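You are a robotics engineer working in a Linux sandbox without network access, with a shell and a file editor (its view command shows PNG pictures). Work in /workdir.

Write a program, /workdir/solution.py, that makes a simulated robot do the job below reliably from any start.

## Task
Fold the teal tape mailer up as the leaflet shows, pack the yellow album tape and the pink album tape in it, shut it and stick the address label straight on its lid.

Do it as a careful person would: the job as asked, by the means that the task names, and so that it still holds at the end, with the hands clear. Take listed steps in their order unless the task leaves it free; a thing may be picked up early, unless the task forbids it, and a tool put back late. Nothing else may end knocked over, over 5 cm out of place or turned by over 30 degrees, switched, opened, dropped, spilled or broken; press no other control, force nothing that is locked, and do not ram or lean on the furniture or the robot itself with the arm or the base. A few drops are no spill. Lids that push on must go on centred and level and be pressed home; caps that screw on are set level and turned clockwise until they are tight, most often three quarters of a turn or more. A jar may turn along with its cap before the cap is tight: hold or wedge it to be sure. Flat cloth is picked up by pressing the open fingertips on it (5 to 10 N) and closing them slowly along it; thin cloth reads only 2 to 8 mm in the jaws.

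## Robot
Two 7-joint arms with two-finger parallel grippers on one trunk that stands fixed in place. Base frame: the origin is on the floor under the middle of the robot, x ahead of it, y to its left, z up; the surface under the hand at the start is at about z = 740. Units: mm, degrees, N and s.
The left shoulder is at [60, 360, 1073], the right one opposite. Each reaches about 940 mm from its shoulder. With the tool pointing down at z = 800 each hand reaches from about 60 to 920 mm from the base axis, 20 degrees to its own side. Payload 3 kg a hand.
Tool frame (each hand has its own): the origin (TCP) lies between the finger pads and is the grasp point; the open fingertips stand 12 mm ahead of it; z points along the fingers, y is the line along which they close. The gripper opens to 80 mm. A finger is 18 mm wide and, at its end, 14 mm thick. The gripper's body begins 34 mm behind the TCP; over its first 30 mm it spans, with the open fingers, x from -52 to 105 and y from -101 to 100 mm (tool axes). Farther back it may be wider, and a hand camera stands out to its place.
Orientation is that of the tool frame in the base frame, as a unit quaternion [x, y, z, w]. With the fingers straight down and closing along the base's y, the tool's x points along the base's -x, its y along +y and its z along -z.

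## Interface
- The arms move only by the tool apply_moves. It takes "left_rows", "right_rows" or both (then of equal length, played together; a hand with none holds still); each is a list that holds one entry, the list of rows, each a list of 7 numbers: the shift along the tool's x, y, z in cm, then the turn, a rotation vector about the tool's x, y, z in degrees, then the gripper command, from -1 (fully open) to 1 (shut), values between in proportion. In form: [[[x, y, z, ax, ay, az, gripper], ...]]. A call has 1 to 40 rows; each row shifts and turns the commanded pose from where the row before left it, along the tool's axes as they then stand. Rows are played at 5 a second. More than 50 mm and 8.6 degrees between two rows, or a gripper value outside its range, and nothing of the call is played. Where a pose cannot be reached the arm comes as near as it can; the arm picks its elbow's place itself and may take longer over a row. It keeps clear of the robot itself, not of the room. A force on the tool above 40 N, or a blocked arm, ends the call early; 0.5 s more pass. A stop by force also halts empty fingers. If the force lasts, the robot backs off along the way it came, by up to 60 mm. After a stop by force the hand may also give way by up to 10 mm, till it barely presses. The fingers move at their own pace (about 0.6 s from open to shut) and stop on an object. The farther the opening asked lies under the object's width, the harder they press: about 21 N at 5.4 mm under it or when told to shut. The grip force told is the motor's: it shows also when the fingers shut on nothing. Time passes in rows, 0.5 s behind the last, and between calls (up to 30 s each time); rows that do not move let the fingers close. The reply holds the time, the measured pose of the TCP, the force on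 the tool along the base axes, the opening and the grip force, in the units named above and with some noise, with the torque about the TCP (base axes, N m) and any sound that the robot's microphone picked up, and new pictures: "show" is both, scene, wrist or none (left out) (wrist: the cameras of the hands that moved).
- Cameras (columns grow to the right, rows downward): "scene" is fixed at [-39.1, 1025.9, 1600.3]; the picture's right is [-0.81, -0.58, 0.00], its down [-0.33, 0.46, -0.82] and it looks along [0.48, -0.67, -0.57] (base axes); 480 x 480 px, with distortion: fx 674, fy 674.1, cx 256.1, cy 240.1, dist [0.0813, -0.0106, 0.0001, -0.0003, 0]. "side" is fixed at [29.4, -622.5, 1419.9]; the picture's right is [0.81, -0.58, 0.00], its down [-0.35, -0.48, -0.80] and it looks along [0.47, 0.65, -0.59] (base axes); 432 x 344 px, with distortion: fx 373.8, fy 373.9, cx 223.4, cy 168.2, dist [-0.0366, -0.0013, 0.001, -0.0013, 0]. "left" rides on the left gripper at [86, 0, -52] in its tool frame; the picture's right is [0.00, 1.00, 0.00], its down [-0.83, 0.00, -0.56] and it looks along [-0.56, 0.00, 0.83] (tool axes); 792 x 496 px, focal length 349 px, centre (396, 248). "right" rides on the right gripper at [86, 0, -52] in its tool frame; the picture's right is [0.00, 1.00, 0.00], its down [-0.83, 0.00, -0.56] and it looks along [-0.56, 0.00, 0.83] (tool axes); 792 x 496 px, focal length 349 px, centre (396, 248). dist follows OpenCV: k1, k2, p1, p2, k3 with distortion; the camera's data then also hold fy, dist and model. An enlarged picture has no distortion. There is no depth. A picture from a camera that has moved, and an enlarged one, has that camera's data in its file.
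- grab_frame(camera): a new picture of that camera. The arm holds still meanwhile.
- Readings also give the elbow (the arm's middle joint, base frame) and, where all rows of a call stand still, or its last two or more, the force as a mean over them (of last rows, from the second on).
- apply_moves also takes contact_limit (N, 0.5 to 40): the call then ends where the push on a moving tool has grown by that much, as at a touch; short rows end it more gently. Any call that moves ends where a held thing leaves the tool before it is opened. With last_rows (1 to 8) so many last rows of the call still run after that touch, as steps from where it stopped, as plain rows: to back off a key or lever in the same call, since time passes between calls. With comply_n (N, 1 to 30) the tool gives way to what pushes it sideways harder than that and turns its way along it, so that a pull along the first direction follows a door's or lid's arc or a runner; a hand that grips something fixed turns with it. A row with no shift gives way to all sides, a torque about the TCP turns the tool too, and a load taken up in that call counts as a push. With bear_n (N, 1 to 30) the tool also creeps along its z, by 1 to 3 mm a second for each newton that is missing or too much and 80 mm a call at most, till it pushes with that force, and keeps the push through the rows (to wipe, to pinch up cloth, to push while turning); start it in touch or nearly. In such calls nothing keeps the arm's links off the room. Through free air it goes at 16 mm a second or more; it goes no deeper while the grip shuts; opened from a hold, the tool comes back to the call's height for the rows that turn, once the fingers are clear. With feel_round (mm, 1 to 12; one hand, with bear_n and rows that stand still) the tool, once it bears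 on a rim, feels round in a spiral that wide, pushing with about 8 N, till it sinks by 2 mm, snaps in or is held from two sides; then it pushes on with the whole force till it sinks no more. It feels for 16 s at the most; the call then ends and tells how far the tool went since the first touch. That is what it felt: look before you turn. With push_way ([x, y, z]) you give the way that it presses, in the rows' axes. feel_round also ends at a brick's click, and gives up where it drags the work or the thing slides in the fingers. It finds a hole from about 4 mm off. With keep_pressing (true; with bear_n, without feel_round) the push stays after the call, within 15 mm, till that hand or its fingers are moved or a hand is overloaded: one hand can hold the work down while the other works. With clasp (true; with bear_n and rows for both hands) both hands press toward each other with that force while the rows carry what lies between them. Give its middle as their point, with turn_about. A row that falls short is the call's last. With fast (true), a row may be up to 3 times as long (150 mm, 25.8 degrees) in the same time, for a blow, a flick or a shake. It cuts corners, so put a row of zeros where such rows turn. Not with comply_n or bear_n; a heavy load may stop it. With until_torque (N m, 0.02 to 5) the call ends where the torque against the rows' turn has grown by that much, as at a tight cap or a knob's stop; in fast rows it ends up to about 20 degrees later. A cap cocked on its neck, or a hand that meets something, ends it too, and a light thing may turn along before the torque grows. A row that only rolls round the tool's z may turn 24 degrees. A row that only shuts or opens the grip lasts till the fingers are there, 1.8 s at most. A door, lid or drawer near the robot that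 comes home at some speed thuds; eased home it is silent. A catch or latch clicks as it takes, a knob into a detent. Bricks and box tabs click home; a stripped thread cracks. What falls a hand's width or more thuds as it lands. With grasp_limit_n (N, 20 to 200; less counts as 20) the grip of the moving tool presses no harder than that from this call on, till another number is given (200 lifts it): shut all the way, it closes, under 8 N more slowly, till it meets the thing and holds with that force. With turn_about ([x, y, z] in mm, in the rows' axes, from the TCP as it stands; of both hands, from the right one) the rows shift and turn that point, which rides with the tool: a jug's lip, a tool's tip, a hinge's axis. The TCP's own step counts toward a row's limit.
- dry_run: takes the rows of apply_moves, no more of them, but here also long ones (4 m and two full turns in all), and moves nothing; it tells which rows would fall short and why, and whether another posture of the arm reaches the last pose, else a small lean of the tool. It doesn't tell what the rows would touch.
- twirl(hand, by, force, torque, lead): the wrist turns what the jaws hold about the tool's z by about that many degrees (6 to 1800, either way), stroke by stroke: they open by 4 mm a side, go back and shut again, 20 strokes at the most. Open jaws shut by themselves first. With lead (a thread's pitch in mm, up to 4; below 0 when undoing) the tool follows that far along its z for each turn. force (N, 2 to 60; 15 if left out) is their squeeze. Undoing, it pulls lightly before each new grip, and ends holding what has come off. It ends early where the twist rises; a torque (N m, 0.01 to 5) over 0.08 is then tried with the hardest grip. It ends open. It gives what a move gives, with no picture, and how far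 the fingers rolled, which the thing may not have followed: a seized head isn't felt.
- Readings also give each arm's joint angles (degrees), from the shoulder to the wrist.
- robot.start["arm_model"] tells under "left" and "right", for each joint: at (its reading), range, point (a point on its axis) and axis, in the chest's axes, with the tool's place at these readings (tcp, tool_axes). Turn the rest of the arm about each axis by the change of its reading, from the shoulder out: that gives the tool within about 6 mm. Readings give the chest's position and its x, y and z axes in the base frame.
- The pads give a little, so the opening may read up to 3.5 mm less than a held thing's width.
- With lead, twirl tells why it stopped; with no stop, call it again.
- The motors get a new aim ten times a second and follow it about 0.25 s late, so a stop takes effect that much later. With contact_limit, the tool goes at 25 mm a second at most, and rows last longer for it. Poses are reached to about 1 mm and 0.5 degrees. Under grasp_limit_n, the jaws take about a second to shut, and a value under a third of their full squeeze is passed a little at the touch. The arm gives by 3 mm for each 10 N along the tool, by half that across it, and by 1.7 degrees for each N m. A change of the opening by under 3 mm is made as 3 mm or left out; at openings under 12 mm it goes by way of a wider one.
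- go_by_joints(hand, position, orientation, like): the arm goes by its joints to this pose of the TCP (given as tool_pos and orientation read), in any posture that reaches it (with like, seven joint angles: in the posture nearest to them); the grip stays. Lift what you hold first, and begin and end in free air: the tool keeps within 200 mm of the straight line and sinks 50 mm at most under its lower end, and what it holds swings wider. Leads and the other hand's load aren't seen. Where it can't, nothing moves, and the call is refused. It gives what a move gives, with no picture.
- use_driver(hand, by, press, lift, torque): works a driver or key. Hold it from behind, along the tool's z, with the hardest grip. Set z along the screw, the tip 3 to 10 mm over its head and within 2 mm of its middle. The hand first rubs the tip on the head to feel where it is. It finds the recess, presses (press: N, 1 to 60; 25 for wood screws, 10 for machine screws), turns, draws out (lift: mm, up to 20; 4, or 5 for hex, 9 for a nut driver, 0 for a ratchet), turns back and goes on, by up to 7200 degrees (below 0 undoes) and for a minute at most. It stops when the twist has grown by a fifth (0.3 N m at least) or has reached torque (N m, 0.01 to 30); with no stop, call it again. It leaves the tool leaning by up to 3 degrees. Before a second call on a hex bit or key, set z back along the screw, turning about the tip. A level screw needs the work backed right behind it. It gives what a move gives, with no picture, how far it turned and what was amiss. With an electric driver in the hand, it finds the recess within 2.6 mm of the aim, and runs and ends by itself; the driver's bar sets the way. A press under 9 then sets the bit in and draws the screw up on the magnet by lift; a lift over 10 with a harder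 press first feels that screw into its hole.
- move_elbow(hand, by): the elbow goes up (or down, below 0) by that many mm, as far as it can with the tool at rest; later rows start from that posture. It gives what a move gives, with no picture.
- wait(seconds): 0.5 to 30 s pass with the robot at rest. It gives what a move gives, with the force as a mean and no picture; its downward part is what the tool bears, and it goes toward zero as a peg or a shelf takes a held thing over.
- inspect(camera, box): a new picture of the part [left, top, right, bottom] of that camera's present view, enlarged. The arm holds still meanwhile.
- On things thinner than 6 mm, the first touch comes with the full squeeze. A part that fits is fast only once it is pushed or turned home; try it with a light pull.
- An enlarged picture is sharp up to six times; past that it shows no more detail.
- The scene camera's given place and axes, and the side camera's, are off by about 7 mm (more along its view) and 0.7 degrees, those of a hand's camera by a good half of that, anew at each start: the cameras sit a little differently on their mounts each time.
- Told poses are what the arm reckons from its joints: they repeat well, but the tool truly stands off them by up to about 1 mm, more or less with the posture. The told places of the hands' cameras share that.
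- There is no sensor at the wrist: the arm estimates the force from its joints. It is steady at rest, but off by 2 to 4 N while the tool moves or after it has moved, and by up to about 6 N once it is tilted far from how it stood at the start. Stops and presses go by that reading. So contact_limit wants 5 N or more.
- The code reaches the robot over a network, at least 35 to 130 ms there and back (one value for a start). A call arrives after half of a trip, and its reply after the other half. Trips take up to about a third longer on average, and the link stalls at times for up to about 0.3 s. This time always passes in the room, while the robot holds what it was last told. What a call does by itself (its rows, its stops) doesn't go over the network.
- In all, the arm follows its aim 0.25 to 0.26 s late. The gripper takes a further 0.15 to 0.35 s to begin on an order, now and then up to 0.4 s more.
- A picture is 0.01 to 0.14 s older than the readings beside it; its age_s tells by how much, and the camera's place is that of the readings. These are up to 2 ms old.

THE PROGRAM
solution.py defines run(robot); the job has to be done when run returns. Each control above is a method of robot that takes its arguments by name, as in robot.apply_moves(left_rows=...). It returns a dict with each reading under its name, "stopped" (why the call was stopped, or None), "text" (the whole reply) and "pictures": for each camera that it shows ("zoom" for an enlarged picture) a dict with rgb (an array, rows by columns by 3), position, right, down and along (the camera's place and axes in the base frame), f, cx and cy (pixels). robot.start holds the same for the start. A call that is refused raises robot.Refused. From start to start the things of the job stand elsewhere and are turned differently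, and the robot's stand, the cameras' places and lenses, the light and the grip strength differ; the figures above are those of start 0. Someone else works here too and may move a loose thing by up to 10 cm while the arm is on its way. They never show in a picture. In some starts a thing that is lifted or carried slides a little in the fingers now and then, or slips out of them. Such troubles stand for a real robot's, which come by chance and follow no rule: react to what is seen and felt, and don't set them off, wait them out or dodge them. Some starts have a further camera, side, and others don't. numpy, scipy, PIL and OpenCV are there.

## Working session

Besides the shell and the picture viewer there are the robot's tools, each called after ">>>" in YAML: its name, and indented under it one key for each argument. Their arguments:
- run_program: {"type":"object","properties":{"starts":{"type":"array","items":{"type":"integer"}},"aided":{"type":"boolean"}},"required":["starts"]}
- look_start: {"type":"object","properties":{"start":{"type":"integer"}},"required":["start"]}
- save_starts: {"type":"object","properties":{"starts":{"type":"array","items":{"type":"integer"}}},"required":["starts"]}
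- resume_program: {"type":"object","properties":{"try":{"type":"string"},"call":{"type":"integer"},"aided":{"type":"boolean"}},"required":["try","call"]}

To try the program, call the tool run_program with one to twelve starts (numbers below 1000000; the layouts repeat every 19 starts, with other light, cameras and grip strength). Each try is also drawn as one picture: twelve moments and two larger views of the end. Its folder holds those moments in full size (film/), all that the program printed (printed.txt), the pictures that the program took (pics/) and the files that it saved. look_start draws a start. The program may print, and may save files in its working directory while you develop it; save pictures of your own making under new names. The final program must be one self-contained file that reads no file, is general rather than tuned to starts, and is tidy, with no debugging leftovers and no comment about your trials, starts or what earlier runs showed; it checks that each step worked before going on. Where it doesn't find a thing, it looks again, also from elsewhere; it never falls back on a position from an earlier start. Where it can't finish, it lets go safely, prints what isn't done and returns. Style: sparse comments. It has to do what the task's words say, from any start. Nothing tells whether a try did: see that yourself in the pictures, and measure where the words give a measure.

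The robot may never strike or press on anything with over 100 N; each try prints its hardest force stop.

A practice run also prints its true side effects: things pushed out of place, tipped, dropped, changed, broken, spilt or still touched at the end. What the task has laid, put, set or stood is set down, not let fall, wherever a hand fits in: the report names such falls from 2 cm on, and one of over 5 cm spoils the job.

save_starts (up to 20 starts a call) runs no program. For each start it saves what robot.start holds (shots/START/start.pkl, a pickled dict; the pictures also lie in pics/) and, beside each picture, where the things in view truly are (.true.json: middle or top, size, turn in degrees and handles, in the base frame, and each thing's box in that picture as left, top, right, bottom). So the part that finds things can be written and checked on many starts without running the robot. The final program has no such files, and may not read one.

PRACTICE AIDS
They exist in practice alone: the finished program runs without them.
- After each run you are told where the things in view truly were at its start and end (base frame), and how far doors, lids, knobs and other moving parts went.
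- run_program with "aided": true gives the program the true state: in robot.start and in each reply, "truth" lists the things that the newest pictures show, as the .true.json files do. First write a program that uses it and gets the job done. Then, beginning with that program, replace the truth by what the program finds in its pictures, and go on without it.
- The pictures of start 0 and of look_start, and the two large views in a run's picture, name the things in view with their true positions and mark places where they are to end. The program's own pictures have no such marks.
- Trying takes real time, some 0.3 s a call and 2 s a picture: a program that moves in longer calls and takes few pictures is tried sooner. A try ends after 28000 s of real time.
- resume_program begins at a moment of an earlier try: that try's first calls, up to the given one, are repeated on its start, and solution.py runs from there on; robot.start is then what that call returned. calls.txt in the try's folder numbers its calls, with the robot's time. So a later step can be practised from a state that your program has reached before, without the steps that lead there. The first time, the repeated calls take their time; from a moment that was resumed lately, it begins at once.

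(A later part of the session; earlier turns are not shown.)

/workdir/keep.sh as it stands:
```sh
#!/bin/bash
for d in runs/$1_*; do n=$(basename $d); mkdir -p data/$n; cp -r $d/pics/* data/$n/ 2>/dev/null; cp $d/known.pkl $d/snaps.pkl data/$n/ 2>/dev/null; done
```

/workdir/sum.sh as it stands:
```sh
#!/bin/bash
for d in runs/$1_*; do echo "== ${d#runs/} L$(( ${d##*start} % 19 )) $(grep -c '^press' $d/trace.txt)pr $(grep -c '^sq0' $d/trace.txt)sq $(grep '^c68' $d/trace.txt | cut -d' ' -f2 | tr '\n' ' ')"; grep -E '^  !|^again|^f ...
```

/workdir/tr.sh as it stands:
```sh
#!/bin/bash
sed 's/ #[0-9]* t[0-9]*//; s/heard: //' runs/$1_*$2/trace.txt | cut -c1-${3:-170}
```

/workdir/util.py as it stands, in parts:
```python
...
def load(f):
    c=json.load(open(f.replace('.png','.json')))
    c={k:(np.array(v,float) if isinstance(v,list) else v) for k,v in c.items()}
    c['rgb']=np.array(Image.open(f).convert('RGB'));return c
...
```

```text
truly, parts that move: teal tape mailer left inner wall turns from 90 (shut) to 0 (open) degrees: 0 at the start, 0 to 113.2 on the way, 94.4 at the end; teal tape mailer left wall top turns from 90 (shut) to 0 (open) degrees: 0 at the start, 0 to 99 on the way, 84.9 at the end; teal tape mailer right inner wall turns from 90 (shut) to 0 (open) degrees: 0 at the start, 0 to 119.5 on the way, 98.8 at the end; teal tape mailer left outer wall turns from 90 (shut) to 0 (open) degrees: -0 at the start, -0.1 to 90.4 on the way, 89.6 at the end; teal tape mailer left back ear turns from 90 (shut) to 0 (open) degrees: 0 at the start, 0 to 130.8 on the way, 89.5 at the end; teal tape mailer right wall top turns from 90 (shut) to 0 (open) degrees: 0 at the start, 0 to 80.7 on the way, 80.4 at the end; teal tape mailer left front ear turns from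 90 (shut) to 0 (open) degrees: -0 at the start, -1.3 to 151.8 on the way, 89.5 at the end; teal tape mailer left lid wing turns from 90 (shut) to 0 (open) degrees: 0 at the start, -4.1 to 168.4 on the way, 97.9 at the end
end t492 box(2,1,1) y0 t0 liw=94 llw=98 lwt=85 riw=99 rlw=97 rwt=80 ~A(0,-20,62)y-91t2 ~P(22,0,28)y-90t180 ~Y(2,1,11)y-90t180

start 181: the program crashed; ended at 296 s after 134 calls; force stops 0; side effects: yellow album tape was let fall 3 cm into its place; picture: runs/114_start181/film.png
truly, at the start (base frame, mm): teal tape mailer middle [535.0, -75.0, 741.0], turned -73.0 degrees; yellow album tape middle [633.0, -379.0, 783.0], turned 94.0 degrees; teal tape mailer inside top [539.0, -74.0, 743.0], turned -73.0 degrees; pink album tape middle [563.0, -385.0, 783.0], turned 94.0 degrees; address label middle [546.0, 353.0, 815.0], turned -122.0 degrees; teal tape mailer left inner wall middle [482.0, 103.0, 741.0], turned to 0.0 degrees (shut 90.0, open 0.0); teal tape mailer left wall top middle [491.0, 71.0, 741.0], turned to 0.0 degrees (shut 90.0, open 0.0); teal tape mailer left back ear middle [586.0, 55.0, 741.0], turned to 0.0 degrees (shut 90.0, open 0.0); label feeder middle [578.0, 333.0, 777.0], turned -122.0 degrees; teal tape mailer left outer wall middle [501.0, 39.0, 741.0], turned to -0.0 degrees (shut 90.0, open 0.0); tape holder middle [598.0, -382.0, 751.0], turned 94.0 degrees; teal tape mailer left lid wing middle [672.0, 70.0, 741.0], turned to 0.0 degrees (shut 90.0, open 0.0); teal tape mailer right inner wall middle [589.0, -254.0, 741.0], turned to 0.0 degrees (shut 90.0, open 0.0); teal tape mailer right wall top middle [580.0, -222.0, 741.0], turned to 0.0 degrees (shut 90.0, open 0.0); teal tape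 mailer right front ear middle [485.0, -205.0, 741.0], turned to -0.0 degrees (shut 90.0, open 0.0); teal tape mailer right outer wall middle [570.0, -189.0, 741.0], turned to -0.0 degrees (shut 90.0, open 0.0)
truly, at the end (base frame, mm): teal tape mailer middle [478.0, -10.0, 741.0], turned -90.0 degrees; yellow album tape middle [607.0, -379.0, 770.0], turned 95.0 degrees; teal tape mailer inside top [482.0, -10.0, 743.0], turned -90.0 degrees; pink album tape middle [563.0, -385.0, 783.0], turned 94.0 degrees; address label middle [546.0, 353.0, 815.0], turned -122.0 degrees; tape holder middle [598.0, -382.0, 751.0], turned 94.0 degrees; power tube middle [635.0, -557.0, 794.0], turned -90.0 degrees; teal tape mailer left lid wing middle [537.0, 90.0, 858.0], turned to -1.1 degrees (shut 90.0, open 0.0); teal tape mailer tuck flap middle [540.0, -10.0, 939.0], turned to -1.3 degrees (shut 90.0, open 0.0); tube block middle [590.0, -615.0, 750.0], turned -90.0 degrees; teal tape mailer left wall top middle [477.0, 75.0, 803.0], turned to 82.4 degrees (shut 90.0, open 0.0); teal tape mailer right lid wing middle [537.0, -109.0, 858.0], turned to 1.3 degrees (shut 90.0, open 0.0); teal tape mailer lid middle [537.0, -10.0, 857.0], turned to -1.4 degrees (shut 90.0, open 0.0); teal tape mailer left front ear middle [446.0, 75.0, 771.0], turned to 89.5 degrees (shut 90.0, open 0.0); teal tape mailer left outer wall middle [477.0, 79.0, 772.0], turned to 89.6 degrees (shut 90.0, open 0.0); teal tape mailer left inner wall middle [477.0, 71.0, 773.0], turned to 96.9 degrees (shut 90.0, open 0.0)
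truly, parts that move: teal tape mailer left inner wall turns from 90 (shut) to 0 (open) degrees: 0 at the start, 0 to 111.4 on the way, 96.9 at the end; teal tape mailer left wall top turns from 90 (shut) to 0 (open) degrees: 0 at the start, 0 to 99 on the way, 82.4 at the end; teal tape mailer left back ear turns from 90 (shut) to 0 (open) degrees: 0 at the start, 0 to 130.1 on the way, 89.5 at the end; teal tape mailer left outer wall turns from 90 (shut) to 0 (open) degrees: -0 at the start, -0 to 90.4 on the way, 89.6 at the end; teal tape mailer left lid wing turns from 90 (shut) to 0 (open) degrees: 0 at the start, -4.7 to 1.3 on the way, -1.1 at the end; teal tape mailer right inner wall turns from 90 (shut) to 0 (open) degrees: 0 at the start, 0 to 119.7 on the way, 93.3 at the end; teal tape mailer right wall top turns from 90 (shut) to 0 (open) degrees: 0 at the start, 0 to 86.7 on the way, 86 at the end; teal tape mailer right front ear turns from 90 (shut) to 0 (open) degrees: -0 at the start, -0 to 144.2 on the way, 89.5 at the end
Trying again: the tape is not in the right hand.
Trying again: the fallen tape is not to be seen.
Traceback (most recent call last):
  File "solution.py", line 1395, in run
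    try: experiment(j)
         ~~~~~~~~~~^^^
  File "solution.py", line 1432, in experiment
    j.erect(); j.pack(); j.close(); j.label(); j.tell('end')
               ~~~~~~^^
  File "solution.py", line 1023, in pack
    self.pack_tape(2.8, 36, 35)
    ~~~~~~~~~~~~~~^^^^^^^^^^^^^
  File "solution.py", line 1018, in pack_tape
    self.attempt(bring)
    ~~~~~~~~~~~~^^^^^^^
  File "solution.py", line 451, in attempt
    return step()
  File "solution.py", line 1010, in bring
    self.retrieve(fallen)
    ~~~~~~~~~~~~~^^^^^^^^
  File "solution.py", line 945, in retrieve
    if not self.arms.shortfall(hand, way):
           ~~~~~~~~~~~~~~~~~~~^^^^^^^^^^^
  File "solution.py", line 213, in shortfall
    text = self.robot.dry_run(**{hand + '_rows': rows(self.aim[hand], [(p, M, 80) for p, M, *_ in way])})['text']
                                                 ~~~~^^^^^^^^^^^^^^^^^^^^^^^^^^^^^^^^^^^^^^^^^^^^^^^^^^
  File "solution.py", line 127, in rows
    return [[[*map(float, M.T @ (q - p) / 10), *map(float, Rotation.from_matrix(M.T @ N).as_rotvec(degrees=True)), 1 - gap / 40]
                                                                                ~~~~^~~
ValueError: matmul: Input operand 1 does not have enough dimensions (has 0, gufunc core with signature (n?,k),(k,m?)->(n?,m?) requires 1)

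start 182: the program ran to its end; ended at 517 s after 211 calls; force stops 0; side effects: none; picture: runs/114_start182/film.png
truly, at the start (base frame, mm): teal tape mailer middle [433.0, 53.0, 741.0], turned -90.0 degrees; yellow album tape middle [542.0, -268.0, 783.0], turned 139.0 degrees; teal tape mailer inside top [437.0, 53.0, 743.0], turned -90.0 degrees; pink album tape middle [496.0, -321.0, 783.0], turned 139.0 degrees; address label middle [489.0, 433.0, 815.0], turned -112.0 degrees; teal tape mailer right inner wall middle [433.0, -133.0, 741.0], turned to 0.0 degrees (shut 90.0, open 0.0); teal tape mailer right wall top middle [433.0, -100.0, 741.0], turned to 0.0 degrees (shut 90.0, open 0.0); teal tape mailer right back ear middle [519.0, -57.0, 741.0], turned to 0.0 degrees (shut 90.0, open 0.0); teal tape mailer right outer wall middle [433.0, -66.0, 741.0], turned to -0.0 degrees (shut 90.0, open 0.0); teal tape mailer left inner wall middle [434.0, 239.0, 741.0], turned to 0.0 degrees (shut 90.0, open 0.0); teal tape mailer left wall top middle [434.0, 206.0, 741.0], turned to 0.0 degrees (shut 90.0, open 0.0); teal tape mailer left back ear middle [519.0, 162.0, 741.0], turned to 0.0 degrees (shut 90.0, open 0.0); tape holder middle [519.0, -294.0, 751.0], turned 139.0 degrees; teal tape mailer left outer wall middle [434.0, 172.0, 741.0], turned to -0.0 degrees (shut 90.0, open 0.0); label feeder middle [524.0, 418.0, 777.0], turned -112.0 degrees; teal tape mailer right lid wing middle [606.0, -47.0, 741.0], turned to 0.0 degrees (shut 90.0, open 0.0)
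truly, at the end (base frame, mm): teal tape mailer middle [438.0, 20.0, 741.0], turned -90.0 degrees; yellow album tape middle [443.0, 20.0, 751.0], turned 90.0 degrees; teal tape mailer inside top [442.0, 20.0, 743.0], turned -90.0 degrees; pink album tape middle [450.0, 19.0, 768.0], turned 90.0 degrees; address label middle [439.0, 1.0, 802.0], turned -90.0 degrees; teal tape mailer right wall top middle [438.0, -65.0, 803.0], turned to 85.0 degrees (shut 90.0, open 0.0); teal tape mailer right outer wall middle [438.0, -68.0, 772.0], turned to 89.6 degrees (shut 90.0, open 0.0); teal tape mailer right lid wing middle [439.0, -54.0, 778.0], turned to 96.9 degrees (shut 90.0, open 0.0); teal tape mailer right front ear middle [406.0, -65.0, 771.0], turned to 89.5 degrees (shut 90.0, open 0.0); teal tape mailer right inner wall middle [438.0, -61.0, 773.0], turned to 94.3 degrees (shut 90.0, open 0.0); teal tape mailer left wall top middle [439.0, 106.0, 803.0], turned to 87.0 degrees (shut 90.0, open 0.0); teal tape mailer right back ear middle [469.0, -65.0, 770.0], turned to 89.5 degrees (shut 90.0, open 0.0); teal tape mailer lid middle [439.0, 20.0, 800.0], turned to 91.5 degrees (shut 90.0, open 0.0); label feeder middle [524.0, 419.0, 777.0], turned -112.0 degrees; teal tape mailer left outer wall middle [439.0, 109.0, 772.0], turned to 89.6 degrees (shut 90.0, open 0.0); teal tape mailer left front ear middle [407.0, 106.0, 771.0], turned to 89.5 degrees (shut 90.0, open 0.0)
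truly, parts that move: teal tape mailer right inner wall turns from 90 (shut) to 0 (open) degrees: 0 at the start, 0 to 119.3 on the way, 94.3 at the end; teal tape mailer right wall top turns from 90 (shut) to 0 (open) degrees: 0 at the start, 0 to 85.2 on the way, 85 at the end; teal tape mailer right back ear turns from 90 (shut) to 0 (open) degrees: 0 at the start, -0.1 to 133.9 on the way, 89.5 at the end; teal tape mailer right outer wall turns from 90 (shut) to 0 (open) degrees: -0 at the start, -1 to 99.8 on the way, 89.6 at the end; teal tape mailer left inner wall turns from 90 (shut) to 0 (open) degrees: 0 at the start, 0 to 110.5 on the way, 92.3 at the end; teal tape mailer left wall top turns from 90 (shut) to 0 (open) degrees: 0 at the start, 0 to 98.9 on the way, 87 at the end; teal tape mailer left back ear turns from 90 (shut) to 0 (open) degrees: 0 at the start, 0 to 128.3 on the way, 89.5 at the end; teal tape mailer left outer wall turns from 90 (shut) to 0 (open) degrees: -0 at the start, -0.1 to 90.4 on the way, 89.6 at the end
end t516 box(1,-0,1) y0 t0 lid=92 lwt=87 riw=94 rlw=97 rwt=85 ~A(2,-19,62)y-90t2 ~P(13,-1,28)y90t0 ~Y(6,0,11)y90t0

start 183: the program ran to its end; ended at 487 s after 207 calls; force stops 0; side effects: none; picture: runs/114_start183/film.png
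truly, at the start (base frame, mm): teal tape mailer middle [551.0, 123.0, 741.0], turned -100.0 degrees; yellow album tape middle [571.0, -224.0, 783.0], turned -109.0 degrees; teal tape mailer inside top [554.0, 123.0, 743.0], turned -100.0 degrees; pink album tape middle [637.0, -247.0, 783.0], turned -109.0 degrees; address label middle [545.0, 454.0, 815.0], turned -82.0 degrees; tape holder middle [604.0, -236.0, 751.0], turned -109.0 degrees; teal tape mailer right inner wall middle [518.0, -60.0, 741.0], turned to 0.0 degrees (shut 90.0, open 0.0); pickup leaflet middle [826.0, -270.0, 873.0], turned 90.0 degrees; teal tape mailer right back ear middle [615.0, 0.0, 741.0], turned to 0.0 degrees (shut 90.0, open 0.0); teal tape mailer right wall top middle [524.0, -27.0, 741.0], turned to 0.0 degrees (shut 90.0, open 0.0); power tube middle [635.0, -407.0, 794.0], turned -90.0 degrees; teal tape mailer right lid wing middle [703.0, -5.0, 741.0], turned to 0.0 degrees (shut 90.0, open 0.0); teal tape mailer right outer wall middle [530.0, 6.0, 741.0], turned to -0.0 degrees (shut 90.0, open 0.0); preamp tube middle [570.0, -407.0, 780.0], turned -90.0 degrees; teal tape mailer left front ear middle [486.0, 247.0, 741.0], turned to -0.0 degrees (shut 90.0, open 0.0); teal tape mailer left outer wall middle [571.0, 240.0, 741.0], turned to -0.0 degrees (shut 90.0, open 0.0)
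truly, at the end (base frame, mm): teal tape mailer middle [478.0, 67.0, 741.0], turned -90.0 degrees; yellow album tape middle [484.0, 65.0, 751.0], turned -89.0 degrees; teal tape mailer inside top [482.0, 67.0, 743.0], turned -90.0 degrees; pink album tape middle [496.0, 67.0, 768.0], turned -91.0 degrees; address label middle [477.0, 48.0, 802.0], turned -90.0 degrees; teal tape mailer right wall top middle [479.0, -19.0, 803.0], turned to 80.6 degrees (shut 90.0, open 0.0); teal tape mailer right front ear middle [447.0, -19.0, 771.0], turned to 89.5 degrees (shut 90.0, open 0.0); teal tape mailer right outer wall middle [479.0, -22.0, 772.0], turned to 89.6 degrees (shut 90.0, open 0.0); teal tape mailer right lid wing middle [480.0, -8.0, 778.0], turned to 96.6 degrees (shut 90.0, open 0.0); teal tape mailer right inner wall middle [479.0, -15.0, 774.0], turned to 98.6 degrees (shut 90.0, open 0.0); teal tape mailer left wall top middle [478.0, 152.0, 803.0], turned to 84.8 degrees (shut 90.0, open 0.0); teal tape mailer right back ear middle [510.0, -18.0, 770.0], turned to 89.5 degrees (shut 90.0, open 0.0); teal tape mailer lid middle [479.0, 67.0, 800.0], turned to 91.5 degrees (shut 90.0, open 0.0); teal tape mailer left front ear middle [446.0, 151.0, 771.0], turned to 89.5 degrees (shut 90.0, open 0.0); teal tape mailer left outer wall middle [478.0, 155.0, 772.0], turned to 89.6 degrees (shut 90.0, open 0.0); teal tape mailer front wall middle [421.0, 66.0, 772.0], turned to 89.3 degrees (shut 90.0, open 0.0)
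truly, parts that move: teal tape mailer right inner wall turns from 90 (shut) to 0 (open) degrees: 0 at the start, 0 to 120.1 on the way, 98.6 at the end; teal tape mailer right back ear turns from 90 (shut) to 0 (open) degrees: 0 at the start, 0 to 131.5 on the way, 89.5 at the end; teal tape mailer right wall top turns from 90 (shut) to 0 (open) degrees: 0 at the start, 0 to 80.8 on the way, 80.6 at the end; teal tape mailer right lid wing turns from 90 (shut) to 0 (open) degrees: 0 at the start, -0.2 to 166.7 on the way, 96.6 at the end; teal tape mailer right outer wall turns from 90 (shut) to 0 (open) degrees: -0 at the start, -0.6 to 99.7 on the way, 89.6 at the end; teal tape mailer left front ear turns from 90 (shut) to 0 (open) degrees: -0 at the start, -1.5 to 150.4 on the way, 89.5 at the end; teal tape mailer left outer wall turns from 90 (shut) to 0 (open) degrees: -0 at the start, -0.1 to 90.4 on the way, 89.6 at the end; teal tape mailer left wall top turns from 90 (shut) to 0 (open) degrees: 0 at the start, 0 to 99 on the way, 84.8 at the end
end t486 box(-1,-1,1) y-0 t0 lid=92 lwt=85 riw=99 rlw=97 rwt=81 ~A(-2,-20,62)y-90t2 ~P(17,-1,28)y-91t180 ~Y(5,-3,11)y-89t180

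start 184: the program ran to its end; ended at 516 s after 234 calls; force stops 0; side effects: none; picture: runs/114_start184/film.png
truly, at the start (base frame, mm): teal tape mailer middle [436.0, 10.0, 741.0], turned -91.0 degrees; yellow album tape middle [579.0, -417.0, 783.0], turned 18.0 degrees; teal tape mailer inside top [440.0, 10.0, 743.0], turned -91.0 degrees; pink album tape middle [557.0, -350.0, 783.0], turned 18.0 degrees; address label middle [460.0, 348.0, 815.0], turned -95.0 degrees; teal tape mailer left lid wing middle [611.0, 106.0, 741.0], turned to 0.0 degrees (shut 90.0, open 0.0); label feeder middle [497.0, 344.0, 777.0], turned -95.0 degrees; mailer leaflet middle [759.0, 382.0, 873.0], turned -83.0 degrees; teal tape mailer left back ear middle [523.0, 118.0, 741.0], turned to 0.0 degrees (shut 90.0, open 0.0); teal tape mailer left inner wall middle [439.0, 196.0, 741.0], turned to 0.0 degrees (shut 90.0, open 0.0); teal tape mailer left wall top middle [438.0, 162.0, 741.0], turned to 0.0 degrees (shut 90.0, open 0.0); teal tape mailer left outer wall middle [438.0, 129.0, 741.0], turned to -0.0 degrees (shut 90.0, open 0.0); teal tape mailer lid middle [608.0, 7.0, 741.0], turned to -0.0 degrees (shut 90.0, open 0.0); preamp tube middle [520.0, -507.0, 780.0], turned -90.0 degrees; tape holder middle [568.0, -384.0, 751.0], turned 18.0 degrees; power tube middle [585.0, -507.0, 794.0], turned -90.0 degrees
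truly, at the end (base frame, mm): teal tape mailer middle [438.0, 4.0, 741.0], turned -90.0 degrees; yellow album tape middle [444.0, 4.0, 751.0], turned 90.0 degrees; teal tape mailer inside top [442.0, 4.0, 743.0], turned -90.0 degrees; pink album tape middle [436.0, 8.0, 768.0], turned 96.0 degrees; address label middle [438.0, -15.0, 802.0], turned -91.0 degrees; teal tape mailer left wall top middle [438.0, 89.0, 803.0], turned to 82.8 degrees (shut 90.0, open 0.0); teal tape mailer right wall top middle [438.0, -81.0, 803.0], turned to 82.3 degrees (shut 90.0, open 0.0); label feeder middle [497.0, 344.0, 777.0], turned -95.0 degrees; teal tape mailer left outer wall middle [438.0, 92.0, 772.0], turned to 89.6 degrees (shut 90.0, open 0.0); teal tape mailer left front ear middle [406.0, 89.0, 771.0], turned to 89.5 degrees (shut 90.0, open 0.0); teal tape mailer right outer wall middle [438.0, -85.0, 772.0], turned to 89.6 degrees (shut 90.0, open 0.0); teal tape mailer right front ear middle [406.0, -81.0, 771.0], turned to 89.5 degrees (shut 90.0, open 0.0); teal tape mailer left lid wing middle [439.0, 78.0, 778.0], turned to 96.9 degrees (shut 90.0, open 0.0); teal tape mailer left inner wall middle [438.0, 85.0, 773.0], turned to 96.5 degrees (shut 90.0, open 0.0); teal tape mailer right lid wing middle [438.0, -70.0, 778.0], turned to 98.1 degrees (shut 90.0, open 0.0); teal tape mailer right inner wall middle [438.0, -78.0, 773.0], turned to 97.0 degrees (shut 90.0, open 0.0)
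truly, parts that move: teal tape mailer left lid wing turns from 90 (shut) to 0 (open) degrees: 0 at the start, -3.7 to 167.6 on the way, 96.9 at the end; teal tape mailer left back ear turns from 90 (shut) to 0 (open) degrees: 0 at the start, 0 to 129.6 on the way, 89.5 at the end; teal tape mailer left inner wall turns from 90 (shut) to 0 (open) degrees: 0 at the start, 0 to 113 on the way, 96.5 at the end; teal tape mailer left wall top turns from 90 (shut) to 0 (open) degrees: 0 at the start, 0 to 99.1 on the way, 82.8 at the end; teal tape mailer left outer wall turns from 90 (shut) to 0 (open) degrees: -0 at the start, -0 to 90.4 on the way, 89.6 at the end; teal tape mailer lid turns from 90 (shut) to 0 (open) degrees: -0 at the start, -4 to 91.5 on the way, 91.5 at the end; teal tape mailer right inner wall turns from 90 (shut) to 0 (open) degrees: 0 at the start, 0 to 119.9 on the way, 97 at the end; teal tape mailer right wall top turns from 90 (shut) to 0 (open) degrees: 0 at the start, 0 to 82.4 on the way, 82.3 at the end
end t515 box(2,-0,1) y0 t0 liw=96 llw=97 lwt=83 riw=97 rlw=98 rwt=82 ~A(2,-19,62)y-91t2 ~P(-0,4,28)y96t0 ~Y(8,-0,11)y90t0

start 185: the program ran to its end; ended at 494 s after 208 calls; force stops 0; side effects: none; picture: runs/114_start185/film.png
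truly, at the start (base frame, mm): teal tape mailer middle [408.0, -47.0, 741.0], turned -116.0 degrees; yellow album tape middle [348.0, -454.0, 783.0], turned -178.0 degrees; teal tape mailer inside top [411.0, -49.0, 743.0], turned -116.0 degrees; pink album tape middle [351.0, -524.0, 783.0], turned -178.0 degrees; address label middle [405.0, 247.0, 815.0], turned -102.0 degrees; teal tape mailer left outer wall middle [460.0, 59.0, 741.0], turned to -0.0 degrees (shut 90.0, open 0.0); teal tape mailer left wall top middle [475.0, 90.0, 741.0], turned to 0.0 degrees (shut 90.0, open 0.0); teal tape mailer left back ear middle [533.0, 13.0, 741.0], turned to 0.0 degrees (shut 90.0, open 0.0); teal tape mailer left inner wall middle [490.0, 120.0, 741.0], turned to 0.0 degrees (shut 90.0, open 0.0); teal tape mailer left front ear middle [379.0, 89.0, 741.0], turned to -0.0 degrees (shut 90.0, open 0.0); teal tape mailer back wall middle [486.0, -86.0, 741.0], turned to -0.0 degrees (shut 90.0, open 0.0); teal tape mailer left lid wing middle [607.0, -35.0, 741.0], turned to 0.0 degrees (shut 90.0, open 0.0); label feeder middle [442.0, 239.0, 777.0], turned -102.0 degrees; teal tape mailer front wall middle [330.0, -9.0, 741.0], turned to 0.0 degrees (shut 90.0, open 0.0); teal tape mailer lid middle [563.0, -124.0, 741.0], turned to -0.0 degrees (shut 90.0, open 0.0); power tube middle [485.0, -607.0, 794.0], turned -90.0 degrees
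truly, at the end (base frame, mm): teal tape mailer middle [418.0, -43.0, 741.0], turned -89.0 degrees; yellow album tape middle [428.0, -41.0, 751.0], turned -93.0 degrees; teal tape mailer inside top [422.0, -43.0, 743.0], turned -89.0 degrees; pink album tape middle [423.0, -38.0, 768.0], turned -89.0 degrees; address label middle [418.0, -62.0, 802.0], turned -89.0 degrees; teal tape mailer left wall top middle [418.0, 42.0, 803.0], turned to 82.6 degrees (shut 90.0, open 0.0); teal tape mailer left lid wing middle [419.0, 31.0, 778.0], turned to 96.4 degrees (shut 90.0, open 0.0); teal tape mailer left outer wall middle [418.0, 45.0, 772.0], turned to 89.6 degrees (shut 90.0, open 0.0); label feeder middle [442.0, 239.0, 777.0], turned -102.0 degrees; teal tape mailer left inner wall middle [418.0, 38.0, 773.0], turned to 96.7 degrees (shut 90.0, open 0.0); teal tape mailer left front ear middle [386.0, 42.0, 771.0], turned to 89.5 degrees (shut 90.0, open 0.0); teal tape mailer left back ear middle [449.0, 42.0, 770.0], turned to 89.5 degrees (shut 90.0, open 0.0); teal tape mailer lid middle [419.0, -43.0, 800.0], turned to 91.5 degrees (shut 90.0, open 0.0); teal tape mailer right wall top middle [419.0, -128.0, 803.0], turned to 81.0 degrees (shut 90.0, open 0.0); teal tape mailer front wall middle [362.0, -44.0, 772.0], turned to 89.3 degrees (shut 90.0, open 0.0); teal tape mailer tuck flap middle [365.0, -44.0, 771.0], turned to 88.1 degrees (shut 90.0, open 0.0)
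truly, parts that move: teal tape mailer left outer wall turns from 90 (shut) to 0 (open) degrees: -0 at the start, -0.5 to 90.4 on the way, 89.6 at the end; teal tape mailer left wall top turns from 90 (shut) to 0 (open) degrees: 0 at the start, 0 to 99.1 on the way, 82.6 at the end; teal tape mailer left back ear turns from 90 (shut) to 0 (open) degrees: 0 at the start, 0 to 125 on the way, 89.5 at the end; teal tape mailer left inner wall turns from 90 (shut) to 0 (open) degrees: 0 at the start, 0 to 116.1 on the way, 96.7 at the end; teal tape mailer left front ear turns from 90 (shut) to 0 (open) degrees: -0 at the start, -1.6 to 152.7 on the way, 89.5 at the end; teal tape mailer back wall turns from 90 (shut) to 0 (open) degrees: -0 at the start, -0 to 136.5 on the way, 90.9 at the end; teal tape mailer left lid wing turns from 90 (shut) to 0 (open) degrees: 0 at the start, -2.7 to 167.6 on the way, 96.4 at the end; teal tape mailer front wall turns from 90 (shut) to 0 (open) degrees: 0 at the start, -31.3 to 92.4 on the way, 89.3 at the end
end t493 box(3,0,1) y0 t0 lid=92 liw=97 llw=96 lwt=83 rwt=81 tuck=88 ~A(2,-19,62)y-90t2 ~P(8,5,28)y-90t180 ~Y(13,2,11)y-94t180

start 188: the program ran to its end; ended at 517 s after 246 calls; force stops 0; side effects: none; picture: runs/114_start188/film.png
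truly, at the start (base frame, mm): teal tape mailer middle [496.0, 36.0, 741.0], turned -82.0 degrees; yellow album tape middle [452.0, -258.0, 783.0], turned -153.0 degrees; teal tape mailer inside top [500.0, 36.0, 743.0], turned -82.0 degrees; pink album tape middle [484.0, -320.0, 783.0], turned -153.0 degrees; address label middle [428.0, 400.0, 815.0], turned -96.0 degrees; pickup leaflet middle [726.0, -320.0, 873.0], turned 90.0 degrees; mailer leaflet middle [708.0, 422.0, 873.0], turned -85.0 degrees; teal tape mailer left lid wing middle [654.0, 158.0, 741.0], turned to 0.0 degrees (shut 90.0, open 0.0); teal tape mailer left back ear middle [566.0, 156.0, 741.0], turned to 0.0 degrees (shut 90.0, open 0.0); power tube middle [535.0, -457.0, 794.0], turned -90.0 degrees; tape holder middle [468.0, -289.0, 751.0], turned -153.0 degrees; teal tape mailer right inner wall middle [521.0, -149.0, 741.0], turned to 0.0 degrees (shut 90.0, open 0.0); teal tape mailer left inner wall middle [471.0, 220.0, 741.0], turned to 0.0 degrees (shut 90.0, open 0.0); teal tape mailer left wall top middle [476.0, 187.0, 741.0], turned to 0.0 degrees (shut 90.0, open 0.0); label feeder middle [466.0, 396.0, 777.0], turned -96.0 degrees; red pole magnet middle [865.0, 232.0, 759.0], turned 90.0 degrees
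truly, at the end (base frame, mm): teal tape mailer middle [439.0, 22.0, 741.0], turned -90.0 degrees; yellow album tape middle [437.0, 23.0, 751.0], turned -90.0 degrees; teal tape mailer inside top [443.0, 22.0, 743.0], turned -90.0 degrees; pink album tape middle [457.0, 22.0, 768.0], turned -90.0 degrees; address label middle [439.0, 5.0, 802.0], turned -90.0 degrees; teal tape mailer right wall top middle [439.0, -63.0, 803.0], turned to 80.7 degrees (shut 90.0, open 0.0); label feeder middle [466.0, 396.0, 777.0], turned -96.0 degrees; teal tape mailer right front ear middle [407.0, -63.0, 771.0], turned to 89.5 degrees (shut 90.0, open 0.0); teal tape mailer right outer wall middle [439.0, -66.0, 772.0], turned to 89.6 degrees (shut 90.0, open 0.0); teal tape mailer right lid wing middle [440.0, -52.0, 778.0], turned to 98.1 degrees (shut 90.0, open 0.0); teal tape mailer right inner wall middle [439.0, -59.0, 774.0], turned to 98.6 degrees (shut 90.0, open 0.0); teal tape mailer left wall top middle [438.0, 107.0, 803.0], turned to 82.6 degrees (shut 90.0, open 0.0); teal tape mailer lid middle [439.0, 22.0, 800.0], turned to 91.5 degrees (shut 90.0, open 0.0); tape holder middle [468.0, -289.0, 751.0], turned -153.0 degrees; teal tape mailer left outer wall middle [438.0, 111.0, 772.0], turned to 89.6 degrees (shut 90.0, open 0.0); teal tape mailer left front ear middle [406.0, 107.0, 771.0], turned to 89.5 degrees (shut 90.0, open 0.0)
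truly, parts that move: teal tape mailer left lid wing turns from 90 (shut) to 0 (open) degrees: 0 at the start, -4.4 to 170 on the way, 98.6 at the end; teal tape mailer left back ear turns from 90 (shut) to 0 (open) degrees: 0 at the start, -0.1 to 127.7 on the way, 89.5 at the end; teal tape mailer right inner wall turns from 90 (shut) to 0 (open) degrees: 0 at the start, 0 to 119.8 on the way, 98.6 at the end; teal tape mailer left inner wall turns from 90 (shut) to 0 (open) degrees: 0 at the start, 0 to 113.4 on the way, 96.7 at the end; teal tape mailer left wall top turns from 90 (shut) to 0 (open) degrees: 0 at the start, 0 to 99 on the way, 82.6 at the end; teal tape mailer right wall top turns from 90 (shut) to 0 (open) degrees: 0 at the start, 0 to 80.8 on the way, 80.7 at the end; teal tape mailer left front ear turns from 90 (shut) to 0 (open) degrees: -0 at the start, -0 to 151.6 on the way, 89.5 at the end; teal tape mailer left outer wall turns from 90 (shut) to 0 (open) degrees: -0 at the start, -0.1 to 90.4 on the way, 89.6 at the end
end t516 box(2,-1,1) y-0 t0 lid=92 lwt=83 riw=99 rlw=98 rwt=81 ~A(2,-18,62)y-90t2 ~P(20,-1,28)y-90t180 ~Y(0,-0,11)y-90t180

start 189: the program ran to its end; ended at 487 s after 210 calls; force stops 0; side effects: none; picture: runs/114_start189/film.png
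truly, at the start (base frame, mm): teal tape mailer middle [437.0, -33.0, 741.0], turned -88.0 degrees; yellow album tape middle [592.0, -350.0, 783.0], turned 69.0 degrees; teal tape mailer inside top [441.0, -33.0, 743.0], turned -88.0 degrees; pink album tape middle [527.0, -325.0, 783.0], turned 69.0 degrees; address label middle [462.0, 344.0, 815.0], turned -112.0 degrees; teal tape mailer left back ear middle [518.0, 80.0, 741.0], turned to 0.0 degrees (shut 90.0, open 0.0); teal tape mailer left outer wall middle [432.0, 86.0, 741.0], turned to -0.0 degrees (shut 90.0, open 0.0); power tube middle [585.0, -507.0, 794.0], turned -90.0 degrees; teal tape mailer left wall top middle [430.0, 120.0, 741.0], turned to 0.0 degrees (shut 90.0, open 0.0); teal tape mailer left inner wall middle [429.0, 153.0, 741.0], turned to 0.0 degrees (shut 90.0, open 0.0); preamp tube middle [520.0, -507.0, 780.0], turned -90.0 degrees; teal tape mailer back wall middle [524.0, -29.0, 741.0], turned to -0.0 degrees (shut 90.0, open 0.0); teal tape mailer left lid wing middle [606.0, 74.0, 741.0], turned to 0.0 degrees (shut 90.0, open 0.0); teal tape mailer left front ear middle [347.0, 73.0, 741.0], turned to -0.0 degrees (shut 90.0, open 0.0); tape holder middle [560.0, -337.0, 751.0], turned 69.0 degrees; rectifier tube middle [585.0, -565.0, 788.0], turned -90.0 degrees
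truly, at the end (base frame, mm): teal tape mailer middle [437.0, 4.0, 741.0], turned -90.0 degrees; yellow album tape middle [438.0, 5.0, 751.0], turned 89.0 degrees; teal tape mailer inside top [441.0, 4.0, 743.0], turned -90.0 degrees; pink album tape middle [430.0, 2.0, 768.0], turned 91.0 degrees; address label middle [436.0, -16.0, 802.0], turned -90.0 degrees; teal tape mailer left wall top middle [437.0, 89.0, 803.0], turned to 83.0 degrees (shut 90.0, open 0.0); teal tape mailer right wall top middle [438.0, -81.0, 803.0], turned to 88.4 degrees (shut 90.0, open 0.0); label feeder middle [497.0, 329.0, 777.0], turned -112.0 degrees; teal tape mailer left outer wall middle [437.0, 93.0, 772.0], turned to 89.6 degrees (shut 90.0, open 0.0); teal tape mailer left front ear middle [405.0, 89.0, 771.0], turned to 89.5 degrees (shut 90.0, open 0.0); teal tape mailer right outer wall middle [438.0, -84.0, 772.0], turned to 89.5 degrees (shut 90.0, open 0.0); teal tape mailer left lid wing middle [438.0, 78.0, 778.0], turned to 97.3 degrees (shut 90.0, open 0.0); teal tape mailer right front ear middle [406.0, -81.0, 771.0], turned to 89.5 degrees (shut 90.0, open 0.0); teal tape mailer left inner wall middle [437.0, 85.0, 773.0], turned to 96.2 degrees (shut 90.0, open 0.0); teal tape mailer right lid wing middle [438.0, -70.0, 778.0], turned to 98.4 degrees (shut 90.0, open 0.0); teal tape mailer right inner wall middle [438.0, -77.0, 773.0], turned to 90.9 degrees (shut 90.0, open 0.0)
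truly, parts that move: teal tape mailer left back ear turns from 90 (shut) to 0 (open) degrees: 0 at the start, 0 to 131.1 on the way, 89.5 at the end; teal tape mailer left outer wall turns from 90 (shut) to 0 (open) degrees: -0 at the start, -0 to 90.4 on the way, 89.6 at the end; teal tape mailer left wall top turns from 90 (shut) to 0 (open) degrees: 0 at the start, 0 to 99 on the way, 83 at the end; teal tape mailer left inner wall turns from 90 (shut) to 0 (open) degrees: 0 at the start, 0 to 116.9 on the way, 96.2 at the end; teal tape mailer back wall turns from 90 (shut) to 0 (open) degrees: -0 at the start, -0 to 136 on the way, 90.9 at the end; teal tape mailer left lid wing turns from 90 (shut) to 0 (open) degrees: 0 at the start, -3.7 to 168.5 on the way, 97.3 at the end; teal tape mailer left front ear turns from 90 (shut) to 0 (open) degrees: -0 at the start, -1.2 to 152.2 on the way, 89.5 at the end; teal tape mailer right inner wall turns from 90 (shut) to 0 (open) degrees: 0 at the start, 0 to 120.3 on the way, 90.9 at the end
end t487 box(2,-0,1) y-0 t0 liw=96 llw=97 lwt=83 rlw=98 rwt=88 ~A(1,-20,62)y-90t2 ~P(-5,-2,28)y91t0 ~Y(3,1,11)y89t0

start 190: the program ran to its end; ended at 492 s after 209 calls; force stops 0; side effects: none; picture: runs/114_start190/film.png
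truly, at the start (base frame, mm): teal tape mailer middle [568.0, 45.0, 741.0], turned -91.0 degrees; yellow album tape middle [468.0, -349.0, 783.0], turned -136.0 degrees; teal tape mailer inside top [572.0, 45.0, 743.0], turned -91.0 degrees; pink album tape middle [516.0, -400.0, 783.0], turned -136.0 degrees; address label middle [470.0, 382.0, 815.0], turned -85.0 degrees; teal tape mailer left back ear middle [657.0, 153.0, 741.0], turned to 0.0 degrees (shut 90.0, open 0.0); teal tape mailer left lid wing middle [744.0, 140.0, 741.0], turned to 0.0 degrees (shut 90.0, open 0.0); teal tape mailer left outer wall middle [571.0, 164.0, 741.0], turned to -0.0 degrees (shut 90.0, open 0.0); teal tape mailer left wall top middle [572.0, 198.0, 741.0], turned to 0.0 degrees (shut 90.0, open 0.0); teal tape mailer left inner wall middle [573.0, 231.0, 741.0], turned to 0.0 degrees (shut 90.0, open 0.0); mailer leaflet middle [766.0, 390.0, 873.0], turned -88.0 degrees; teal tape mailer back wall middle [656.0, 43.0, 741.0], turned to -0.0 degrees (shut 90.0, open 0.0); teal tape mailer lid middle [741.0, 41.0, 741.0], turned to -0.0 degrees (shut 90.0, open 0.0); teal tape mailer right inner wall middle [564.0, -141.0, 741.0], turned to 0.0 degrees (shut 90.0, open 0.0); teal tape mailer right wall top middle [565.0, -108.0, 741.0], turned to 0.0 degrees (shut 90.0, open 0.0); teal tape mailer right front ear middle [480.0, -63.0, 741.0], turned to -0.0 degrees (shut 90.0, open 0.0)
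truly, at the end (base frame, mm): teal tape mailer middle [437.0, 4.0, 741.0], turned -90.0 degrees; yellow album tape middle [438.0, 7.0, 751.0], turned -90.0 degrees; pink album tape middle [453.0, 8.0, 768.0], turned -90.0 degrees; address label middle [437.0, -17.0, 802.0], turned -90.0 degrees; teal tape mailer left wall top middle [436.0, 89.0, 803.0], turned to 82.9 degrees (shut 90.0, open 0.0); teal tape mailer right wall top middle [437.0, -81.0, 803.0], turned to 80.2 degrees (shut 90.0, open 0.0); teal tape mailer left outer wall middle [436.0, 93.0, 772.0], turned to 89.6 degrees (shut 90.0, open 0.0); teal tape mailer right outer wall middle [437.0, -84.0, 772.0], turned to 89.6 degrees (shut 90.0, open 0.0); teal tape mailer left front ear middle [404.0, 89.0, 771.0], turned to 89.5 degrees (shut 90.0, open 0.0); teal tape mailer left lid wing middle [437.0, 79.0, 778.0], turned to 96.1 degrees (shut 90.0, open 0.0); teal tape mailer left inner wall middle [436.0, 86.0, 773.0], turned to 96.4 degrees (shut 90.0, open 0.0); teal tape mailer right lid wing middle [438.0, -70.0, 778.0], turned to 97.7 degrees (shut 90.0, open 0.0); teal tape mailer right inner wall middle [437.0, -77.0, 774.0], turned to 99.1 degrees (shut 90.0, open 0.0); teal tape mailer left back ear middle [467.0, 89.0, 770.0], turned to 89.5 degrees (shut 90.0, open 0.0); label feeder middle [508.0, 385.0, 777.0], turned -85.0 degrees; teal tape mailer lid middle [437.0, 4.0, 800.0], turned to 91.5 degrees (shut 90.0, open 0.0)
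truly, parts that move: teal tape mailer left back ear turns from 90 (shut) to 0 (open) degrees: 0 at the start, 0 to 129.2 on the way, 89.5 at the end; teal tape mailer left lid wing turns from 90 (shut) to 0 (open) degrees: 0 at the start, -4.5 to 167.2 on the way, 96.1 at the end; teal tape mailer left outer wall turns from 90 (shut) to 0 (open) degrees: -0 at the start, -0.1 to 90.4 on the way, 89.6 at the end; teal tape mailer left wall top turns from 90 (shut) to 0 (open) degrees: 0 at the start, 0 to 99.2 on the way, 82.9 at the end; teal tape mailer left inner wall turns from 90 (shut) to 0 (open) degrees: 0 at the start, 0 to 113.5 on the way, 96.4 at the end; teal tape mailer back wall turns from 90 (shut) to 0 (open) degrees: -0 at the start, -0 to 136.2 on the way, 90.9 at the end; teal tape mailer lid turns from 90 (shut) to 0 (open) degrees: -0 at the start, -5.1 to 91.5 on the way, 91.5 at the end; teal tape mailer right inner wall turns from 90 (shut) to 0 (open) degrees: 0 at the start, 0 to 119.8 on the way, 99.1 at the end
end t492 box(3,1,1) y-0 t0 liw=96 llw=96 lwt=83 riw=99 rlw=98 rwt=80 ~A(3,-20,62)y-90t2 ~P(19,5,28)y-90t180 ~Y(4,4,11)y-90t180

start 191: the program ran to its end; ended at 494 s after 222 calls; force stops 0; side effects: none; picture: runs/114_start191/film.png
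truly, at the start (base frame, mm): teal tape mailer middle [542.0, 109.0, 741.0], turned -102.0 degrees; yellow album tape middle [508.0, -342.0, 783.0], turned -42.0 degrees; teal tape mailer inside top [546.0, 108.0, 743.0], turned -102.0 degrees; pink album tape middle [555.0, -289.0, 783.0], turned -42.0 degrees; address label middle [562.0, 399.0, 815.0], turned -76.0 degrees; teal tape mailer left wall top middle [573.0, 259.0, 741.0], turned to 0.0 degrees (shut 90.0, open 0.0); teal tape mailer left outer wall middle [566.0, 226.0, 741.0], turned to -0.0 degrees (shut 90.0, open 0.0); teal tape mailer left inner wall middle [579.0, 291.0, 741.0], turned to 0.0 degrees (shut 90.0, open 0.0); teal tape mailer left back ear middle [648.0, 199.0, 741.0], turned to 0.0 degrees (shut 90.0, open 0.0); label feeder middle [599.0, 407.0, 777.0], turned -76.0 degrees; teal tape mailer left front ear middle [480.0, 234.0, 741.0], turned to -0.0 degrees (shut 90.0, open 0.0); teal tape mailer left lid wing middle [732.0, 172.0, 741.0], turned to 0.0 degrees (shut 90.0, open 0.0); teal tape mailer back wall middle [627.0, 91.0, 741.0], turned to -0.0 degrees (shut 90.0, open 0.0); pickup leaflet middle [776.0, -320.0, 873.0], turned 90.0 degrees; mailer leaflet middle [789.0, 435.0, 873.0], turned -90.0 degrees; power tube middle [585.0, -457.0, 794.0], turned -90.0 degrees
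truly, at the end (base frame, mm): teal tape mailer middle [438.0, 21.0, 741.0], turned -90.0 degrees; yellow album tape middle [446.0, 22.0, 751.0], turned -90.0 degrees; teal tape mailer inside top [442.0, 21.0, 743.0], turned -90.0 degrees; pink album tape middle [452.0, 21.0, 768.0], turned -89.0 degrees; address label middle [437.0, 1.0, 802.0], turned -90.0 degrees; teal tape mailer right wall top middle [438.0, -65.0, 803.0], turned to 89.3 degrees (shut 90.0, open 0.0); teal tape mailer right outer wall middle [438.0, -68.0, 772.0], turned to 89.5 degrees (shut 90.0, open 0.0); teal tape mailer right lid wing middle [438.0, -54.0, 778.0], turned to 97.2 degrees (shut 90.0, open 0.0); teal tape mailer right front ear middle [406.0, -64.0, 771.0], turned to 89.5 degrees (shut 90.0, open 0.0); teal tape mailer right inner wall middle [438.0, -61.0, 773.0], turned to 90.0 degrees (shut 90.0, open 0.0); teal tape mailer left wall top middle [438.0, 106.0, 803.0], turned to 87.9 degrees (shut 90.0, open 0.0); teal tape mailer right back ear middle [469.0, -64.0, 770.0], turned to 89.5 degrees (shut 90.0, open 0.0); teal tape mailer lid middle [438.0, 21.0, 800.0], turned to 91.5 degrees (shut 90.0, open 0.0); teal tape mailer left outer wall middle [438.0, 109.0, 772.0], turned to 89.5 degrees (shut 90.0, open 0.0); teal tape mailer left front ear middle [406.0, 106.0, 771.0], turned to 89.5 degrees (shut 90.0, open 0.0); teal tape mailer left lid wing middle [438.0, 94.0, 778.0], turned to 98.6 degrees (shut 90.0, open 0.0)
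truly, parts that move: teal tape mailer left wall top turns from 90 (shut) to 0 (open) degrees: 0 at the start, 0 to 99 on the way, 87.9 at the end; teal tape mailer left outer wall turns from 90 (shut) to 0 (open) degrees: -0 at the start, -0 to 90.4 on the way, 89.5 at the end; teal tape mailer left inner wall turns from 90 (shut) to 0 (open) degrees: 0 at the start, 0 to 111.2 on the way, 91.4 at the end; teal tape mailer left back ear turns from 90 (shut) to 0 (open) degrees: 0 at the start, 0 to 129.8 on the way, 89.5 at the end; teal tape mailer left front ear turns from 90 (shut) to 0 (open) degrees: -0 at the start, -1.9 to 151.9 on the way, 89.5 at the end; teal tape mailer left lid wing turns from 90 (shut) to 0 (open) degrees: 0 at the start, -3.9 to 169.7 on the way, 98.6 at the end; teal tape mailer back wall turns from 90 (shut) to 0 (open) degrees: -0 at the start, -0 to 136.1 on the way, 90.9 at the end; teal tape mailer front wall turns from 90 (shut) to 0 (open) degrees: 0 at the start, -30.9 to 92.4 on the way, 89.3 at the end
end t493 box(2,0,1) y-0 t0 lid=92 llw=99 lwt=88 rlw=97 ~A(1,-20,62)y-90t2 ~P(16,0,28)y-89t180 ~Y(10,1,11)y-90t180
```

```bash
cd /workdir && ./keep.sh 114; ./sum.sh 114; ./tr.sh 114 181 200 | sed -n '/ck tray/,$p'; ls runs/114_start181/pics | tail -20
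```

```text
== 114_start171 L0 2pr 2sq 1.3 
== 114_start181 L10 3pr 2sq 
  ! 107 row 5 (right hand): the held thing left the tool; the commanded pose is now the
again: the tape is not in the right hand L(-83,197,324.9) F(1,-1,0) w80.0 R(117,-368,150.6) F(5,-1,-1) w0.0 box(-1,-0,1) y-0 t0 lw
  > change 0.59 (623,-381,96)
again: the fallen tape is not to be seen L(-83,196,324.9) F(0,0,1) w80.0 R(23,-372,200.0) F(2,-1,-0) w80.0 box(-1,-1,1) y-1 t0 lwt
  > change 0.58 (617,-411,102)
== 114_start182 L11 4pr 2sq 0.8 
== 114_start183 L12 3pr 2sq 1.8 
== 114_start184 L13 4pr 2sq 0.6 
== 114_start185 L14 2pr 2sq 1.3 
== 114_start186 L15 4pr 2sq 1.7 
== 114_start187 L16 4pr 2sq 1.6 
== 114_start188 L17 4pr 2sq 1.6 
== 114_start189 L18 4pr 2sq 2.0 
== 114_start190 L0 3pr 2sq 1.5 
== 114_start191 L1 4pr 2sq 1.4 
[ck tray #98]
  > the mailer 0.76 (479,-10,0) err(1.3,0.4,0.5)
  > the holder with the tapes 1.00 (600,-380,94) err(1.7,-1.9,0.5)
  > close tapes 0.86 0.98 (599,-382,94) err(-0.0,-1.2,0.4)
tape R(152,-369,63.6) F(1,-1,0) w16.8 box(-1,-0,1) y-0 t0 lwt=82 rwt=86
  ! 107 stopped in row 5 (right hand): the held thing left the tool; the commanded pose is now the
again: the tape is not in the right hand L(-83,197,324.9) F(1,-1,0) w80.0 R(117,-368,150.6) F(5,-1,-1) w0.0 box(-1,-0,1) y-0 t0 lwt=82 rwt=86
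  > the mailer 0.77 (479,-9,1) err(1.2,0.5,0.5)
  > filled 0.00
  > change 0.59 (623,-381,96)
  > loose False [ 0.  1. -1.  0. -0. -1.] 0.58 (615,-393,96)
  > loose False [  8. -23. -40.   2.  -1.  -1.] 0.69 (615,-393,96)
  > loose True [-1. -1.  1. -0.  0. -0.] 0.51 (599,-385,221)
  > loose True [ -5.   1. -11.  -2.  13.  -4.] 0.59 (599,-385,221)
  > loose False [-0.  1.  0.  0. -0. -1.] 0.54 (587,-373,121)
  > loose False [ 0.  3. -5.  7. -1.  4.] 0.55 (587,-373,121)
  > loose True [-1. -1.  1. -0.  1. -0.] 0.53 (599,-385,221)
  > loose True [ -2.   4. -12.   7.  -4.  -6.] 0.54 (599,-385,221)
again: the fallen tape is not to be seen L(-83,196,324.9) F(0,0,1) w80.0 R(23,-372,200.0) F(2,-1,-0) w80.0 box(-1,-1,1) y-1 t0 lwt=82 rwt=86
  > the mailer 0.78 (479,-10,0) err(1.2,0.4,0.5)
  > filled 0.00
  > change 0.58 (617,-411,102)
  > loose False [ 1. -2. -1.  0. -0. -2.] 0.63 (617,-395,277)
  > loose False [-14.  14. -22.   3.   9.   4.] 0.63 (617,-395,277)
  > loose True [-2.  2. -1.  0. -0.  1.] 0.72 (577,-391,272)
  > loose True [-1. -0.  7. 24. -1.  2.] 0.78 (577,-391,272)
148_right.json
148_right.png
149_right.json
149_right.png
151_right.json
151_right.png
153_right.json
153_right.png
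160_left.json
160_left.png
161_right.json
161_right.png
162_right.json
162_right.png
163_right.json
163_right.png
164_right.json
164_right.png
166_right.json
166_right.png
```

```bash
cd /workdir && cat mont.py | head -20; python3 - <<'E'
from PIL import Image
d='runs/114_start181/pics/'
import glob
fs=sorted(glob.glob(d+'*_right.png'))[-9:]
print(fs)
ims=[Image.open(f) for f in (fs[0],fs[-7],fs[-6],fs[-1])]
W,H=ims[0].size
m=Image.new('RGB',(2*W,2*H))
for i,im in enumerate(ims): m.paste(im,((i%2)*W,(i//2)*H))
m.save('v/m181.png')
E
python3 - <<'E'
import pickle
S=pickle.load(open('/workdir/runs/107_start171/snaps.pkl','rb'))
for t in S[-1]['known'].values():
    if 'holder' in t['name'] or 'album' in t['name']: print(t)
E
```

```text
import sys
from PIL import Image, ImageDraw
def mont(files,out,cols,w):
    ims=[Image.open(f).convert('RGB') for f in files]
    ims=[i.resize((w,int(i.height*w/i.width)),Image.LANCZOS) for i in ims]
    h=max(i.height for i in ims)
    rows=(len(ims)+cols-1)//cols
    M=Image.new('RGB',(cols*w,rows*h))
    d=ImageDraw.Draw(M)
    for k,i in enumerate(ims):
        M.paste(i,((k%cols)*w,(k//cols)*h))
        d.text(((k%cols)*w+3,(k//cols)*h+3),files[k][-34:],fill=(255,255,0))
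    M.save(out)
if __name__=='__main__':
    mont(sys.argv[4:],sys.argv[1],int(sys.argv[2]),int(sys.argv[3]))
['runs/114_start181/pics/148_right.png', 'runs/114_start181/pics/149_right.png', 'runs/114_start181/pics/151_right.png', 'runs/114_start181/pics/153_right.png', 'runs/114_start181/pics/161_right.png', 'runs/114_start181/pics/162_right.png', 'runs/114_start181/pics/163_right.png', 'runs/114_start181/pics/164_right.png', 'runs/114_start181/pics/166_right.png']
{'name': 'yellow album tape', 'centre': [468.0, -349.0, 783.0], 'size': [109.0, 70.0, 17.0], 'yaw': -136.0, 'tilt': 90, 'foot_top_z': [748.0, 818.0]}
{'name': 'pink album tape', 'centre': [516.0, -400.0, 783.0], 'size': [109.0, 70.0, 17.0], 'yaw': -136.0, 'tilt': 90, 'foot_top_z': [748.0, 818.0]}
{'name': 'tape holder', 'centre': [492.0, -375.0, 751.0], 'size': [120.0, 125.0, 22.0], 'yaw': -136.0, 'tilt': 0, 'foot_top_z': [740.0, 762.0]}
```

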